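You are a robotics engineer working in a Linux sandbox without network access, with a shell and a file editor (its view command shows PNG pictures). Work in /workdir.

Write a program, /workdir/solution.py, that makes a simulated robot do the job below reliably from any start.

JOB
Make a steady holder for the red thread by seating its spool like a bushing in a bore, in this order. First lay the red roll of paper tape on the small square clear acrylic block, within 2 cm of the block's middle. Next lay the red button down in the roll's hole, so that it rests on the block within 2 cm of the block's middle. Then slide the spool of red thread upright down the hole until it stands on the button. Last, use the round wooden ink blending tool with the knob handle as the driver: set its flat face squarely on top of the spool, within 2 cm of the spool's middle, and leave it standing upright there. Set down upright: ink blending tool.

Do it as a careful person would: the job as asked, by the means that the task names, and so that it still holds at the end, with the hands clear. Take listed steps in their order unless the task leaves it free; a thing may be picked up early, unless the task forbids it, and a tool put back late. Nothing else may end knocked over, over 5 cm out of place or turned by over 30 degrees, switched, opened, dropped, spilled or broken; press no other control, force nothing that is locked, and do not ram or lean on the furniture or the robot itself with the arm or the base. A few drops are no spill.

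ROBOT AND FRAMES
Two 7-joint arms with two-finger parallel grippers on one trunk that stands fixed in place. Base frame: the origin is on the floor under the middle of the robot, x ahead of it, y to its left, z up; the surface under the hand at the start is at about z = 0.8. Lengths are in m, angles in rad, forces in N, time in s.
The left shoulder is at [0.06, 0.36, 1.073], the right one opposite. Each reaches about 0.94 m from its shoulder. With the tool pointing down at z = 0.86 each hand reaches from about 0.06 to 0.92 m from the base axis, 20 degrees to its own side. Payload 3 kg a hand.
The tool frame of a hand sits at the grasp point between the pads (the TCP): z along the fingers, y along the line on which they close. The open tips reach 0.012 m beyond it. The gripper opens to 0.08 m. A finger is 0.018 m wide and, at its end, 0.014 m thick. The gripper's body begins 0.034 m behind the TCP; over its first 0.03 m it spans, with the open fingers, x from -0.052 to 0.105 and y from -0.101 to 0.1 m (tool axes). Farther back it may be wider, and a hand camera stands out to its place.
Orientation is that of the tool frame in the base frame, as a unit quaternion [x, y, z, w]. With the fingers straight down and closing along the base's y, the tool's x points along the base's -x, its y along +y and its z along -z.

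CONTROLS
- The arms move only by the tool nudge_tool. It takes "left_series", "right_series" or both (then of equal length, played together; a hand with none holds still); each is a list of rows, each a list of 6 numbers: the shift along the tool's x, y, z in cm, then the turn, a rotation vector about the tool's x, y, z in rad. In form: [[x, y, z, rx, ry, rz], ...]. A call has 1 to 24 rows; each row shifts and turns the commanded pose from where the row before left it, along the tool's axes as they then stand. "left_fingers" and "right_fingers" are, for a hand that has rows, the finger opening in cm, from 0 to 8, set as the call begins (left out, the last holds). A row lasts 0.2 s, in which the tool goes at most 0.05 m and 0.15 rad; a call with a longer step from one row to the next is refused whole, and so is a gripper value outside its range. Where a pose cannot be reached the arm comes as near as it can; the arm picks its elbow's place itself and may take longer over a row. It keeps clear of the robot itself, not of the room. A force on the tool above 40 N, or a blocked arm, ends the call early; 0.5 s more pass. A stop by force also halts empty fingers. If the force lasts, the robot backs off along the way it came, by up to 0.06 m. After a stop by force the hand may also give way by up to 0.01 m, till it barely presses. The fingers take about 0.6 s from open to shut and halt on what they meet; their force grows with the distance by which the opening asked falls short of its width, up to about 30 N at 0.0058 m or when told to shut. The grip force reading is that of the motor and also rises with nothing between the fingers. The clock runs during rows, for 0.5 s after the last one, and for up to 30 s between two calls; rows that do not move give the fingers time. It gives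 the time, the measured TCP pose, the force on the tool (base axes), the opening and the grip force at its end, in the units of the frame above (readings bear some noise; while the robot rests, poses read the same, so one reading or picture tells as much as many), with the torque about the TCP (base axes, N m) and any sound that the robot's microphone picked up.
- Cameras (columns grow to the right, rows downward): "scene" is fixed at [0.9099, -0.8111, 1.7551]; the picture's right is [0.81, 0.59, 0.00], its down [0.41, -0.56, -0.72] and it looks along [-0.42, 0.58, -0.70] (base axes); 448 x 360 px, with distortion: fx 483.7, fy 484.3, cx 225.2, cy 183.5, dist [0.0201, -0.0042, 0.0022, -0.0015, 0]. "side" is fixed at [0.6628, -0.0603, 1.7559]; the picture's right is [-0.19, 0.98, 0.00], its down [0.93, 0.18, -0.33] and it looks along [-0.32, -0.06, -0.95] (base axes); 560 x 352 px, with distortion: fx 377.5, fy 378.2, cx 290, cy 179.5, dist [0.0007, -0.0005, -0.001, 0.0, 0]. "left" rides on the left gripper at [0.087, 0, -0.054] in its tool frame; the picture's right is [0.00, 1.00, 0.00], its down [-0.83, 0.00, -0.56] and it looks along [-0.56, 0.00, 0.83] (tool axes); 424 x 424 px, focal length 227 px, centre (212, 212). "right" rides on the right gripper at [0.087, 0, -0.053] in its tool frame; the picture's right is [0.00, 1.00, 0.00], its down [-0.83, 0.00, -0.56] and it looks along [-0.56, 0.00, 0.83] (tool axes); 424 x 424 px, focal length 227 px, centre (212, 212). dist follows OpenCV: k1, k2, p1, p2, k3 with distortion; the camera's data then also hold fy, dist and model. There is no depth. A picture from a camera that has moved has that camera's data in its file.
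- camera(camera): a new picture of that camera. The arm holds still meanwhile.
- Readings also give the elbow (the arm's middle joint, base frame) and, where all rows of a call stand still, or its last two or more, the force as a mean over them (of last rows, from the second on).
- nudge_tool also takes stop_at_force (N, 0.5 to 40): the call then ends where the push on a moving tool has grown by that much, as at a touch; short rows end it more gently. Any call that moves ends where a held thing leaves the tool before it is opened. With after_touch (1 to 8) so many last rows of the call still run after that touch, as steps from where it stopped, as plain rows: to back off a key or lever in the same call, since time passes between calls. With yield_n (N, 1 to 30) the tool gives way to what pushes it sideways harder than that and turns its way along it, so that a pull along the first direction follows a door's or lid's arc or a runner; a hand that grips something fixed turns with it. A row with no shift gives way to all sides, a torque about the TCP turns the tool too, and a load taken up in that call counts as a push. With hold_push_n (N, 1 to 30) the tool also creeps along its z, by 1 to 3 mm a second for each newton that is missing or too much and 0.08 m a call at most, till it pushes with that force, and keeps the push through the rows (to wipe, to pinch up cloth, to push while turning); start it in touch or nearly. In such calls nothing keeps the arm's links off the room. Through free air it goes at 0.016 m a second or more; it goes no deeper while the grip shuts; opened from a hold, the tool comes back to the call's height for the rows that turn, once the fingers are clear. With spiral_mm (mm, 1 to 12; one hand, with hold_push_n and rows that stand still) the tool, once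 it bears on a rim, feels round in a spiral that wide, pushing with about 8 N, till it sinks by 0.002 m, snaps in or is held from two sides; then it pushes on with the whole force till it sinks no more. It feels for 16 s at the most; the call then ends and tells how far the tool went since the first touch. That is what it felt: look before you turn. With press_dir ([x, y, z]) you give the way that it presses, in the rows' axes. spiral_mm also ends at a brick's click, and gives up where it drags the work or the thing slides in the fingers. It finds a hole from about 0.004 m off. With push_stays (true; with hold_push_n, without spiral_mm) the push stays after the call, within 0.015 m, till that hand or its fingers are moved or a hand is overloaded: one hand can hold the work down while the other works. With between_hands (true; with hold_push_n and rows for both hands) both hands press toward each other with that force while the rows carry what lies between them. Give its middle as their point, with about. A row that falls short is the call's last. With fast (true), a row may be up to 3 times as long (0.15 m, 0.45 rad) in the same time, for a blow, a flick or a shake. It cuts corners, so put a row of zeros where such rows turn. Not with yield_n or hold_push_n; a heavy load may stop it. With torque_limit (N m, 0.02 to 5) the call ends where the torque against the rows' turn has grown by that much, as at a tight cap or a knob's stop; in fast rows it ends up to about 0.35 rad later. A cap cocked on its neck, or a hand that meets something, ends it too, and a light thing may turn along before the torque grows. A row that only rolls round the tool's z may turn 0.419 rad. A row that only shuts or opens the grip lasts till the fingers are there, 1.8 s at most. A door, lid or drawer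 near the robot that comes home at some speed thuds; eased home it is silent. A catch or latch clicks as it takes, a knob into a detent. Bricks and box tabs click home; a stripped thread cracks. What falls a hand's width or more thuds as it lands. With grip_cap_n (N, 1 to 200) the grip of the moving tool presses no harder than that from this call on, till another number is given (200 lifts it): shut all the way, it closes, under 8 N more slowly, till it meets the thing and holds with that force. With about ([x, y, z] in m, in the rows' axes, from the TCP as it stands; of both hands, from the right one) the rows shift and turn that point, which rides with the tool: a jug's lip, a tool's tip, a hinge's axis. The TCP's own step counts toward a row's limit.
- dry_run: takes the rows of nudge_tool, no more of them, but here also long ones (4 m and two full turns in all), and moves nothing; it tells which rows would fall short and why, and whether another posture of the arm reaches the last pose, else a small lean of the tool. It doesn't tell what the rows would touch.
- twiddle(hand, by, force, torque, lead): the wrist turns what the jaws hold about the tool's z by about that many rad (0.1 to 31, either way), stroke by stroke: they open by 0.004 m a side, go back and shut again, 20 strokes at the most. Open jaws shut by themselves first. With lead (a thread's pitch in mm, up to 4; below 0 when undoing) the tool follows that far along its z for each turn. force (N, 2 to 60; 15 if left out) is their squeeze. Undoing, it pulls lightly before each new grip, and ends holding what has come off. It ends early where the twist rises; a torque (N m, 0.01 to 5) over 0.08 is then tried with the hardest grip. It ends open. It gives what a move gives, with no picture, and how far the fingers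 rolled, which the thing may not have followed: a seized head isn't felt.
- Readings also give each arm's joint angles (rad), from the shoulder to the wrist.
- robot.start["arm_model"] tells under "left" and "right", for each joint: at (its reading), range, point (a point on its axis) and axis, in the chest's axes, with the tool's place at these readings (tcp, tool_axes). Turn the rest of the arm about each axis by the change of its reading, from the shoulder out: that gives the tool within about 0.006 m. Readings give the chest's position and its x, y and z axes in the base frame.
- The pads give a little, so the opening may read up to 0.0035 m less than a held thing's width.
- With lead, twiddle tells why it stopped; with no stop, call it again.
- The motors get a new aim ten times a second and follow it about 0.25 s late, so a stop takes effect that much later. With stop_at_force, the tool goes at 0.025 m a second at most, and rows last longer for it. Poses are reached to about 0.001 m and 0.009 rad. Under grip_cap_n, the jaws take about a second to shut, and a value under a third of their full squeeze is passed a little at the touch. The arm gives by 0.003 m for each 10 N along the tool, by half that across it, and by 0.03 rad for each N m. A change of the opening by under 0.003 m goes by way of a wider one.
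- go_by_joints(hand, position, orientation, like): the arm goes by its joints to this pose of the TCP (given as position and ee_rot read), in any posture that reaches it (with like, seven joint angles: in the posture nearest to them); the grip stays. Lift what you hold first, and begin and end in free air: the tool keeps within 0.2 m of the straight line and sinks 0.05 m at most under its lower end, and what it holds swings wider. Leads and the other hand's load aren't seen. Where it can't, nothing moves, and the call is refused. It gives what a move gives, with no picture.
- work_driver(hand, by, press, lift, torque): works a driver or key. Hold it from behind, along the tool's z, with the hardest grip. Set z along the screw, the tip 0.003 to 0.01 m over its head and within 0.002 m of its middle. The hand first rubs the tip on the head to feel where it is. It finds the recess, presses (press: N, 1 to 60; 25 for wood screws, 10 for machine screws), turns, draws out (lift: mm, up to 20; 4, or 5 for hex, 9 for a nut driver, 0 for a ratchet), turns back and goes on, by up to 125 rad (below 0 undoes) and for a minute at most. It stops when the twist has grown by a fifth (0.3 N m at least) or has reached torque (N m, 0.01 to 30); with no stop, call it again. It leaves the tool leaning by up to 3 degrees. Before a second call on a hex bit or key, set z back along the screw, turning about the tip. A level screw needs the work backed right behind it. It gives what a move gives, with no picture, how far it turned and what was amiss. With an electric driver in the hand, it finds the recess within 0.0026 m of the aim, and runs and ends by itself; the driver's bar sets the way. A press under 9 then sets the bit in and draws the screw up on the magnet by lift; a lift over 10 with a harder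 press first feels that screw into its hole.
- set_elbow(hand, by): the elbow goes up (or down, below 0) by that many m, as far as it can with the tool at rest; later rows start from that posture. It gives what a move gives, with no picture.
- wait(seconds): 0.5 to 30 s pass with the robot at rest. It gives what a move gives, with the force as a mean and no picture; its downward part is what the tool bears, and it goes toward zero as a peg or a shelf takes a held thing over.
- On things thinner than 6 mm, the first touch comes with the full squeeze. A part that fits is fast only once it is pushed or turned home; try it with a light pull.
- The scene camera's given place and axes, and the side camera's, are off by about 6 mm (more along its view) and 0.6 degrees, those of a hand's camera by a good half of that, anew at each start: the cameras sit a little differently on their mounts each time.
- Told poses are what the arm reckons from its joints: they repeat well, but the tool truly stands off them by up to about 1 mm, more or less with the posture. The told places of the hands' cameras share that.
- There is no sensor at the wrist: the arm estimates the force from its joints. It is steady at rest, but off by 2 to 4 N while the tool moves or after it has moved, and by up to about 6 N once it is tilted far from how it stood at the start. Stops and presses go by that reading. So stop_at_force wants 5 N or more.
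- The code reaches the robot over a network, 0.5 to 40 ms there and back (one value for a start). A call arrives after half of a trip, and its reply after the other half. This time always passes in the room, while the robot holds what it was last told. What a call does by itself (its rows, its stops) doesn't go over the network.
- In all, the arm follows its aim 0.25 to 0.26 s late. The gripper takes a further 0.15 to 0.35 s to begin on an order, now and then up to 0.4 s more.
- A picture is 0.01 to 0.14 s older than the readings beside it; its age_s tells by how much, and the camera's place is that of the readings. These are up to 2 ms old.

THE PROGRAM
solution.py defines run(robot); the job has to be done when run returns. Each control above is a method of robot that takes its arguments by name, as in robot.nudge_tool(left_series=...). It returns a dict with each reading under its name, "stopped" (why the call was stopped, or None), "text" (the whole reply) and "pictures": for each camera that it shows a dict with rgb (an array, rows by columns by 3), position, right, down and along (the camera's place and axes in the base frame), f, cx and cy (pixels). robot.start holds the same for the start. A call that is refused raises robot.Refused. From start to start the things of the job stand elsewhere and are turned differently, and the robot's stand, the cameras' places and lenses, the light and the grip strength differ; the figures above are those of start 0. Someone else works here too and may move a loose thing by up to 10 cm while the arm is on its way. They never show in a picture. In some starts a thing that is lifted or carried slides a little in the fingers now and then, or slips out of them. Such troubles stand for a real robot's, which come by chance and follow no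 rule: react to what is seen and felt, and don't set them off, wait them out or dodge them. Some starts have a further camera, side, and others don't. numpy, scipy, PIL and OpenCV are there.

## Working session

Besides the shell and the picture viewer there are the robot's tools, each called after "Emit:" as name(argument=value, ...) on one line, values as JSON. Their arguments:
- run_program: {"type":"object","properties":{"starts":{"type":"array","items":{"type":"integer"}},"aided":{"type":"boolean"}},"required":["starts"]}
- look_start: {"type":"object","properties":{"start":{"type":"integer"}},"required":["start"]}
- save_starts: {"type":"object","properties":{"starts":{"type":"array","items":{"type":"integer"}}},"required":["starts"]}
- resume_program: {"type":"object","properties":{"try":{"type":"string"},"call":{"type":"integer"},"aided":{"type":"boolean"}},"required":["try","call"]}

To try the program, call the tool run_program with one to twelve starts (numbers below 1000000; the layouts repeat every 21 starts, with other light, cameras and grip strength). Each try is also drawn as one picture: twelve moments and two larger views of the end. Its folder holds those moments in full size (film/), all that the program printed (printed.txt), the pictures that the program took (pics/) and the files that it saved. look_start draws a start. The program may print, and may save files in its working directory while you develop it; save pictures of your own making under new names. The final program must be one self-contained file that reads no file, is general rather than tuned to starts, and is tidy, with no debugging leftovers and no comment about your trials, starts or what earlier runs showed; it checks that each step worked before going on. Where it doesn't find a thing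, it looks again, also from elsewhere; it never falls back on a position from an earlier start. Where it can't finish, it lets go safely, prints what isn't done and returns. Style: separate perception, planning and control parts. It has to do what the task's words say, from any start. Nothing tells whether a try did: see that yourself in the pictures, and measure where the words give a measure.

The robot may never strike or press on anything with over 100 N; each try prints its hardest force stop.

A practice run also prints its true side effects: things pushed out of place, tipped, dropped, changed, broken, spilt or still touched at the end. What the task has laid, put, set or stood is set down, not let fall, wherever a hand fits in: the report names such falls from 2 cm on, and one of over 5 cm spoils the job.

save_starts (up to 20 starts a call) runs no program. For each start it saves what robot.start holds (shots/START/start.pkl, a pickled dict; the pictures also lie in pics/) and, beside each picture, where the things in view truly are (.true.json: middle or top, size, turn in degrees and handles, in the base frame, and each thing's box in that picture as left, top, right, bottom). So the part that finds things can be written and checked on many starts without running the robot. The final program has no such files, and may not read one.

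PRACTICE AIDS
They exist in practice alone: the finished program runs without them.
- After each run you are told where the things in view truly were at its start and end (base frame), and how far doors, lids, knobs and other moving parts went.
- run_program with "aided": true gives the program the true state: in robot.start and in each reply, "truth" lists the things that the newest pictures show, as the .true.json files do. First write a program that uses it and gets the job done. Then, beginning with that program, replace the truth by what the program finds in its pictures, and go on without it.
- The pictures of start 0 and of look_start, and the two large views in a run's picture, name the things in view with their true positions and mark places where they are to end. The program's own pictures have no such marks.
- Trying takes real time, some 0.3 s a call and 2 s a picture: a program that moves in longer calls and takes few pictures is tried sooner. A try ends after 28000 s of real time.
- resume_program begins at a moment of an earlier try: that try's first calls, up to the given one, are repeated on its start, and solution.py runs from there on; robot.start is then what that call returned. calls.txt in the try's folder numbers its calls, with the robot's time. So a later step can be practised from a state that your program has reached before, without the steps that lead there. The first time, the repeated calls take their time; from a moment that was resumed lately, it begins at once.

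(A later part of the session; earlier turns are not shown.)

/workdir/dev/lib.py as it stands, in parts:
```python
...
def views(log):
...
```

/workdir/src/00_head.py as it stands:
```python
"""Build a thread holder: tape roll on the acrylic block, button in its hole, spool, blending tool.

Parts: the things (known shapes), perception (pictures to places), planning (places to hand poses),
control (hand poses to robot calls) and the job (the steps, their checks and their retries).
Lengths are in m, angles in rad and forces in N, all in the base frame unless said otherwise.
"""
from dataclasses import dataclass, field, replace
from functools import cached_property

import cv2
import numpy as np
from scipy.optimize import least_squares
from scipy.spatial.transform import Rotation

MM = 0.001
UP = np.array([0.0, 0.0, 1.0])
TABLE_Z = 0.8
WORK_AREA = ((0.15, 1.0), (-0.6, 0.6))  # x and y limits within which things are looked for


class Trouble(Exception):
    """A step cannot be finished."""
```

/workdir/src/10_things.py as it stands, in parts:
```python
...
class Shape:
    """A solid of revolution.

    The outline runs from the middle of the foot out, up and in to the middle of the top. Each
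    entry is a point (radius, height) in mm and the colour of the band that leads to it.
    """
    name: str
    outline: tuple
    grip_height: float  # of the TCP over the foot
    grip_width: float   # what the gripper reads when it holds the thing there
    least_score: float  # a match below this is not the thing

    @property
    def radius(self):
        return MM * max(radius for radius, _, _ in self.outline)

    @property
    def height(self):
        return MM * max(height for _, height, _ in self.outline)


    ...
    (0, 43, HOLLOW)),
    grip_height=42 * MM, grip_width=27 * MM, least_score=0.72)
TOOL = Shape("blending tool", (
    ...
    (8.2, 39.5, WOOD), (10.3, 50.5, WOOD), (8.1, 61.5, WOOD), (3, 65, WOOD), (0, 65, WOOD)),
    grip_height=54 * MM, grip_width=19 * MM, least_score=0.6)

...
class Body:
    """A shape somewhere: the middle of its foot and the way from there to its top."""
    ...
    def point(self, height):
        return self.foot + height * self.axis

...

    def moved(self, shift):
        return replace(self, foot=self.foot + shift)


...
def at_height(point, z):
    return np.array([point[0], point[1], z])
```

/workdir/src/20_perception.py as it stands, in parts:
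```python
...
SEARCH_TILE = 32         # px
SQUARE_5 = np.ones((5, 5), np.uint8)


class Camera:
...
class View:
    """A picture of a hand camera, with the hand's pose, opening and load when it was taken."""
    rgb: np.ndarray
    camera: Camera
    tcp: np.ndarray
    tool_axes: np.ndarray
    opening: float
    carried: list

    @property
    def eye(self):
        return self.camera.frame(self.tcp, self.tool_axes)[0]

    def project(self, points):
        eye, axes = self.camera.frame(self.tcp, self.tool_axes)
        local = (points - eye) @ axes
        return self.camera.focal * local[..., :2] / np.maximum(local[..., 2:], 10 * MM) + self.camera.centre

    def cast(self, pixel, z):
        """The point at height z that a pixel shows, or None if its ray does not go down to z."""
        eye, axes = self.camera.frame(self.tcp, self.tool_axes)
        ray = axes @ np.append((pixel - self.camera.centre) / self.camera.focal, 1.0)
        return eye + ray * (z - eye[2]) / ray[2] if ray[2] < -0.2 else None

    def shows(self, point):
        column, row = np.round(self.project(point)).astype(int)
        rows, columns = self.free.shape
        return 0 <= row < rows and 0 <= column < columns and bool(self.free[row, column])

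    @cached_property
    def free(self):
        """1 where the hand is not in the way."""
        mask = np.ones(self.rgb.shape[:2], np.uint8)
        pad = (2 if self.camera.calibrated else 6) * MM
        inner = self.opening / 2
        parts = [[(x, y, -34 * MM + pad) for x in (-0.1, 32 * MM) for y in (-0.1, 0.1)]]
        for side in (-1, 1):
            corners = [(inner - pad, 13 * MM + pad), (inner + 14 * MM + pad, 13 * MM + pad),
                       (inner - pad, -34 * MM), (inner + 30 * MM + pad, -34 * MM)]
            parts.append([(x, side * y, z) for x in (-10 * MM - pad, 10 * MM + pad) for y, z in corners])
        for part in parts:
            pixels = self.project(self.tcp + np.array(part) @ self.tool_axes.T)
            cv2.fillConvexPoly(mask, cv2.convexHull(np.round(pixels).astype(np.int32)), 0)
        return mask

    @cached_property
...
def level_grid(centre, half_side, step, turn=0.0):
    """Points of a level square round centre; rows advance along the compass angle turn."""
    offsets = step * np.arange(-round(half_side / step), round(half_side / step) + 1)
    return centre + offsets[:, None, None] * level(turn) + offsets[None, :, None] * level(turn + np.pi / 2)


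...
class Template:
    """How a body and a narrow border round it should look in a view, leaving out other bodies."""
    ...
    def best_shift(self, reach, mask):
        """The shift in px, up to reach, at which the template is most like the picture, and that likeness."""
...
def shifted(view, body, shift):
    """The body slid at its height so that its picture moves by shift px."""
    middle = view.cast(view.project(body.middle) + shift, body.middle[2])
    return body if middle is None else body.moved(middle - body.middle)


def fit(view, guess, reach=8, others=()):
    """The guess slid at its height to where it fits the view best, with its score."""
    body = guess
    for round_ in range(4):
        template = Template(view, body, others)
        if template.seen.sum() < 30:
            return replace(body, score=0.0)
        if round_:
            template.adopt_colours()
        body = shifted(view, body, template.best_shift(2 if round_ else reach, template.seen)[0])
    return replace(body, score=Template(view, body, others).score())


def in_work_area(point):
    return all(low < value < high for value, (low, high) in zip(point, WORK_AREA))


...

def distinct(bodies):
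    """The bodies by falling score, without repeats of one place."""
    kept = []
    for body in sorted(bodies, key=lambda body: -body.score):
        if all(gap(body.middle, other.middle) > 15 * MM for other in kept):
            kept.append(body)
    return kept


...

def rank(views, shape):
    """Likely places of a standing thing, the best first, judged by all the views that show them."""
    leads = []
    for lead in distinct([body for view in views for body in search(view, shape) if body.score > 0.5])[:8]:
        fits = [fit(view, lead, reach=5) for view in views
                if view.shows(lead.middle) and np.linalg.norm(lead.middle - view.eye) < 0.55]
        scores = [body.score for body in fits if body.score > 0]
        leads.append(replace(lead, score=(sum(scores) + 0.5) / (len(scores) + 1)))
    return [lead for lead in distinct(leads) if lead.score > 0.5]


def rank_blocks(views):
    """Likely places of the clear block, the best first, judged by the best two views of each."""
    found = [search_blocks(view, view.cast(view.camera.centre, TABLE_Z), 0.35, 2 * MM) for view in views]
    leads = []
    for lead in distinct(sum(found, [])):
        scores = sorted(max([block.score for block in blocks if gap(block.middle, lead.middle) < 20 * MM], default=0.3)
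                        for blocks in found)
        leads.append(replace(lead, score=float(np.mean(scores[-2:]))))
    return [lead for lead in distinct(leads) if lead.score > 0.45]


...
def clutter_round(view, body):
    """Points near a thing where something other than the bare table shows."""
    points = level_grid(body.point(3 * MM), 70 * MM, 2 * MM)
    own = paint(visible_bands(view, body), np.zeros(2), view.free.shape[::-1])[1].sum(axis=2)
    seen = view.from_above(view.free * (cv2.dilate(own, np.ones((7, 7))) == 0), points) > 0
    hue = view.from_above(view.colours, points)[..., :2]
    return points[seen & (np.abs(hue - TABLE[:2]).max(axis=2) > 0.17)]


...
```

View /workdir/runs/026_start3/film.png

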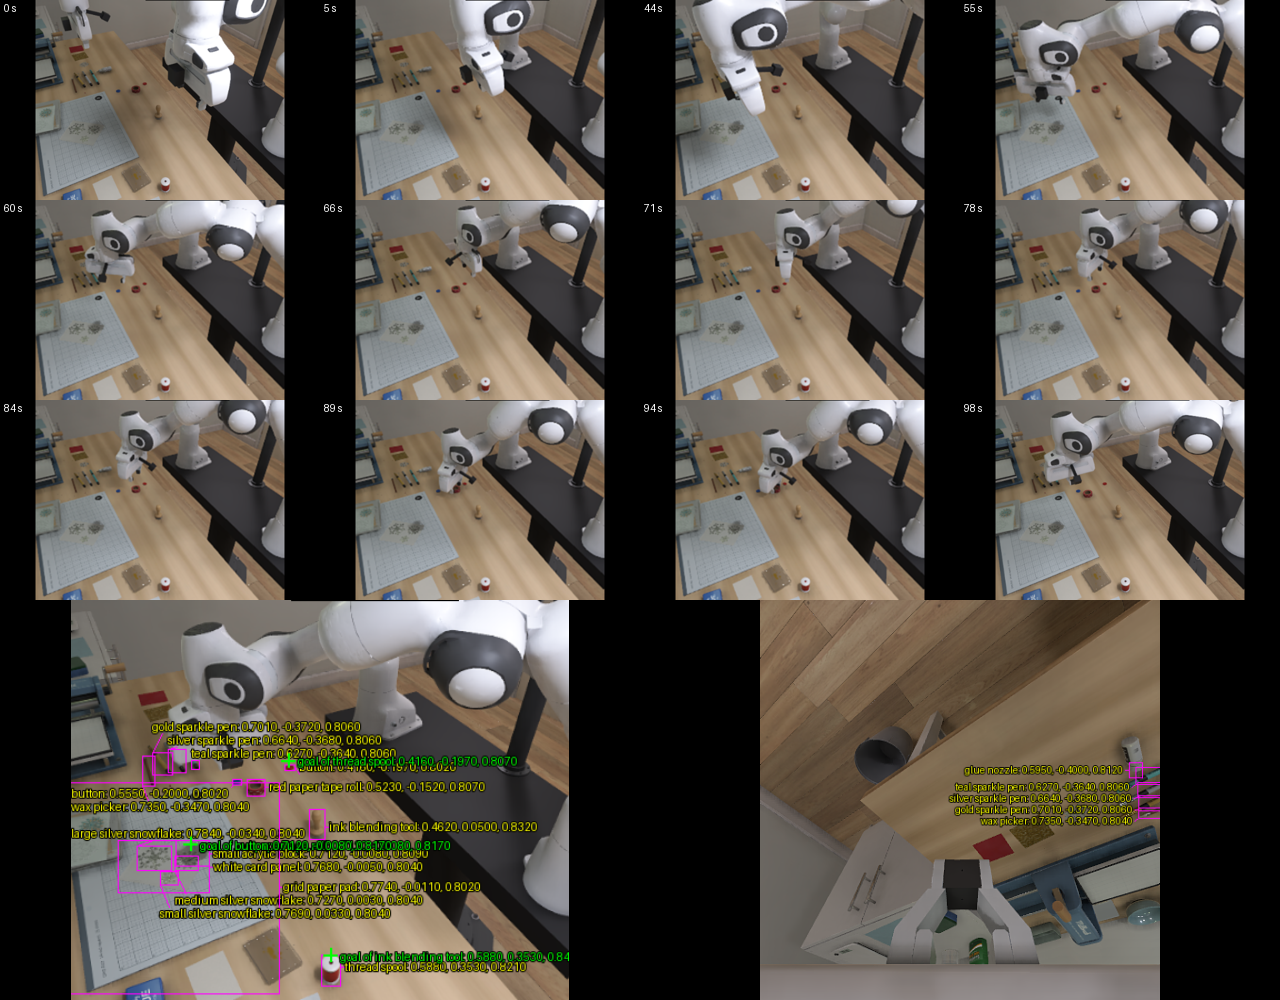

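```bash
cd /workdir && cp -r src dev/src_v1 && python3 - <<'E'
import re
def sub(f,a,b,n=1):
    s=open(f).read(); assert s.count(a)>=1,(f,a); open(f,'w').write(s.replace(a,b) if n==0 else s.replace(a,b,n))

# ---------- things ----------
f='src/10_things.py'
sub(f,'''    least_score: float  # a match below this is not the thing
''','''    least_score: float  # a match below this is not the thing
    droop: float = None  # of its axis when it lies on its side; None if it does not tip over
''')
sub(f,"grip_height=42 * MM, grip_width=27 * MM, least_score=0.72)","grip_height=42 * MM, grip_width=27 * MM, least_score=0.72, droop=0.0)")
sub(f,"grip_height=54 * MM, grip_width=19 * MM, least_score=0.6)","grip_height=54 * MM, grip_width=19 * MM, least_score=0.6, droop=0.15)")
sub(f,'''    def moved(self, shift):
        return replace(self, foot=self.foot + shift)
''','''    @property
    def lying(self):
        return abs(self.axis[2]) < 0.7

    @property
    def ground(self):
        """The height of its lowest point."""
        spread = np.hypot(*self.axis[:2])
        return min(self.point(MM * height)[2] - MM * radius * spread for radius, height, _ in self.shape.outline)

    def moved(self, shift):
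        return replace(self, foot=self.foot + shift)

    def turned(self, angle):
        """Turned round the upright through its middle."""
        axis = Rotation.from_euler("z", angle).apply(self.axis)
        return replace(self, foot=self.middle - axis * self.shape.height / 2, axis=axis)


def resting(shape, lying):
    """The ways in which a shape may rest on the table, with its middle over the origin."""
    if not lying:
        return [Body(shape, TABLE_Z * UP)]
    if shape.droop is None:
        return []
    body = Body(shape, np.zeros(3), np.array([np.cos(shape.droop), 0.0, -np.sin(shape.droop)]))
    body = body.moved(at_height(-body.middle, TABLE_Z - body.ground))
    return [body.turned(angle) for angle in np.radians(np.arange(0, 360 if shape.droop else 180, 30))]
''')

# ---------- perception ----------
f='src/20_perception.py'
s=open(f).read()
a=s.index('def in_work_area'); b=s.index('def distinct(')
s=s[:a]+'''def align(view, body, others=()):
    """A lying body turned and slid to where it fits the view best."""
    for step in (0.2, 0.1, 0.05) if body.lying else ():
        body = max((fit(view, body.turned(angle), 3, others) for angle in (-step, 0, step)), key=lambda body: body.score)
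    return body


def in_work_area(point):
    return all(low < value < high for value, (low, high) in zip(point, WORK_AREA))


def search(view, shape, lying=False):
    """Wherever in a view the shape seems to stand or lie on the table, the best match first."""
    rows, columns = view.free.shape
    hits = []
    for row, column, stance in product(range(SEARCH_TILE // 2, rows, SEARCH_TILE),
                                       range(SEARCH_TILE // 2, columns, SEARCH_TILE), resting(shape, lying)):
        middle = view.cast(np.array([column, row]), stance.middle[2])
        if middle is None or not in_work_area(middle) or np.linalg.norm(middle - view.eye) > 0.65:
            continue
        guess = stance.moved(middle - stance.middle)
        template = Template(view, guess)
        shift, likeness = template.best_shift(SEARCH_TILE // 2 + 1, template.mask)
        if likeness > 0.45:
            hits.append(replace(shifted(view, guess, shift), score=likeness))
    hits.sort(key=lambda hit: -hit.score)
    return [align(view, body) for body in distinct(fit(view, hit, reach=3) for hit in hits[:40])[:6]]


'''+s[b:]
a=s.index('def rank(views'); b=s.index('def rank_blocks')
s=s[:a]+'''def rank(views, shape, fallen=False):
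    """Likely places of a thing, the best first, judged by all the views that show them.

    A thing that has fallen may also lie on its side, or on top of something else.
    """
    def judged(lead):
        scores = [fit(view, lead, reach=5).score for view in views
                  if view.shows(lead.middle) and np.linalg.norm(lead.middle - view.eye) < 0.55]
        scores = [score for score in scores if score > 0]
        return replace(lead, score=(sum(scores) + 0.5) / (len(scores) + 1))

    leads = []
    for view, lying in product(views, (False, True) if fallen else (False,)):
        for body in search(view, shape, lying):
            ray = view.eye - body.middle
            leads += [judged(body.moved(ray * rise / ray[2])) for rise in (PERCHES if fallen else (0.0,))
                      if body.score > 0.5]
    return [lead for lead in distinct(leads) if lead.score > 0.5]


'''+s[b:]
s=s.replace('''    body = guess
    for reach in (14, 4):
        fits = [fit(view, body, reach, others) for view in views]
''','''    body = guess
    if body.lying:
        body = replace(align(views[0], fit(views[0], body, 14, others), others), score=0.0)
    for reach in (14, 4):
        fits = [fit(view, body, reach, others) for view in views]
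''')
s=s.replace('''SQUARE_5 = np.ones((5, 5), np.uint8)
''','''SQUARE_5 = np.ones((5, 5), np.uint8)
PERCHES = (0.0, 7 * MM, 14 * MM, 29 * MM)  # heights over the table at which a fallen thing is tried
''')
s=s.replace("points = level_grid(body.point(3 * MM), 70 * MM, 2 * MM)","points = level_grid(at_height(body.middle, body.ground + 3 * MM), 70 * MM, 2 * MM)")
open(f,'w').write(s)
sub('src/00_head.py','from functools import cached_property\n','from functools import cached_property\nfrom itertools import product\n')
E
grep -n "def recognise" -A9 src/20_perception.py; cat dev/t6.py | head -40
```

```text
374:def recognise(view, guess, others):
375-    """The thing at the guessed place or, if it has been moved, near it; None if it does not show."""
376-    body = fit(view, guess, 14, others)
377-    if body.score >= guess.shape.least_score:
378-        return body
379-    leads = [fit(view, lead, 3, others) for lead in search(view, guess.shape)[:4] if gap(lead.foot, guess.foot) < 0.16]
380-    return next((lead for lead in distinct(leads) if lead.score >= guess.shape.least_score), None)
381-
382-
383-def button_in_hole(view, roll):
from lib import *
import json
shoulders=dict(left=np.array([.06,.36,1.073]),right=np.array([.06,-.36,1.073]))
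for s in range(21):
    d=json.load(open(glob.glob(f'/workdir/shots/{s}/pics/*right*.true.json')[0]))['things']
    g=lambda n:[np.array(t['centre']) for t in d if t['name']==n]
    b=g(NAMES['block'])[0]; btn=max(g('button'),key=lambda c:np.linalg.norm(c[:2]-b[:2]-[-.157,-.192]))
    B={k:S.Body(SH[k],S.at_height(btn if k=='button' else g(NAMES[k])[0],.8)) for k in SH}
    out=[]
    for k,z in (('roll',.814),('button',.830),('spool',.8284),('tool',.8714)):
        p=S.plan_transfer(shoulders,B[k],S.at_height(b,z),[x for n,x in B.items() if n!=k and S.gap(x.foot,b)>.01])
        if p: out.append(f"{k} {p.side[0]} l{p.place.lean} h{p.pick.heading-S.bearing(shoulders[p.side],B[k].foot):.1f}/{p.place.heading-S.bearing(shoulders[p.side],b):.1f} c{1000*min(.099,S.clearance(p.pick,SH[k].grip_width+.016,[x for n,x in B.items() if n!=k])):.0f}")
        else: out.append(k+' NONE')
        B[k]=S.Body(SH[k],S.at_height(b,z))
    print(s,' | '.join(out))
```

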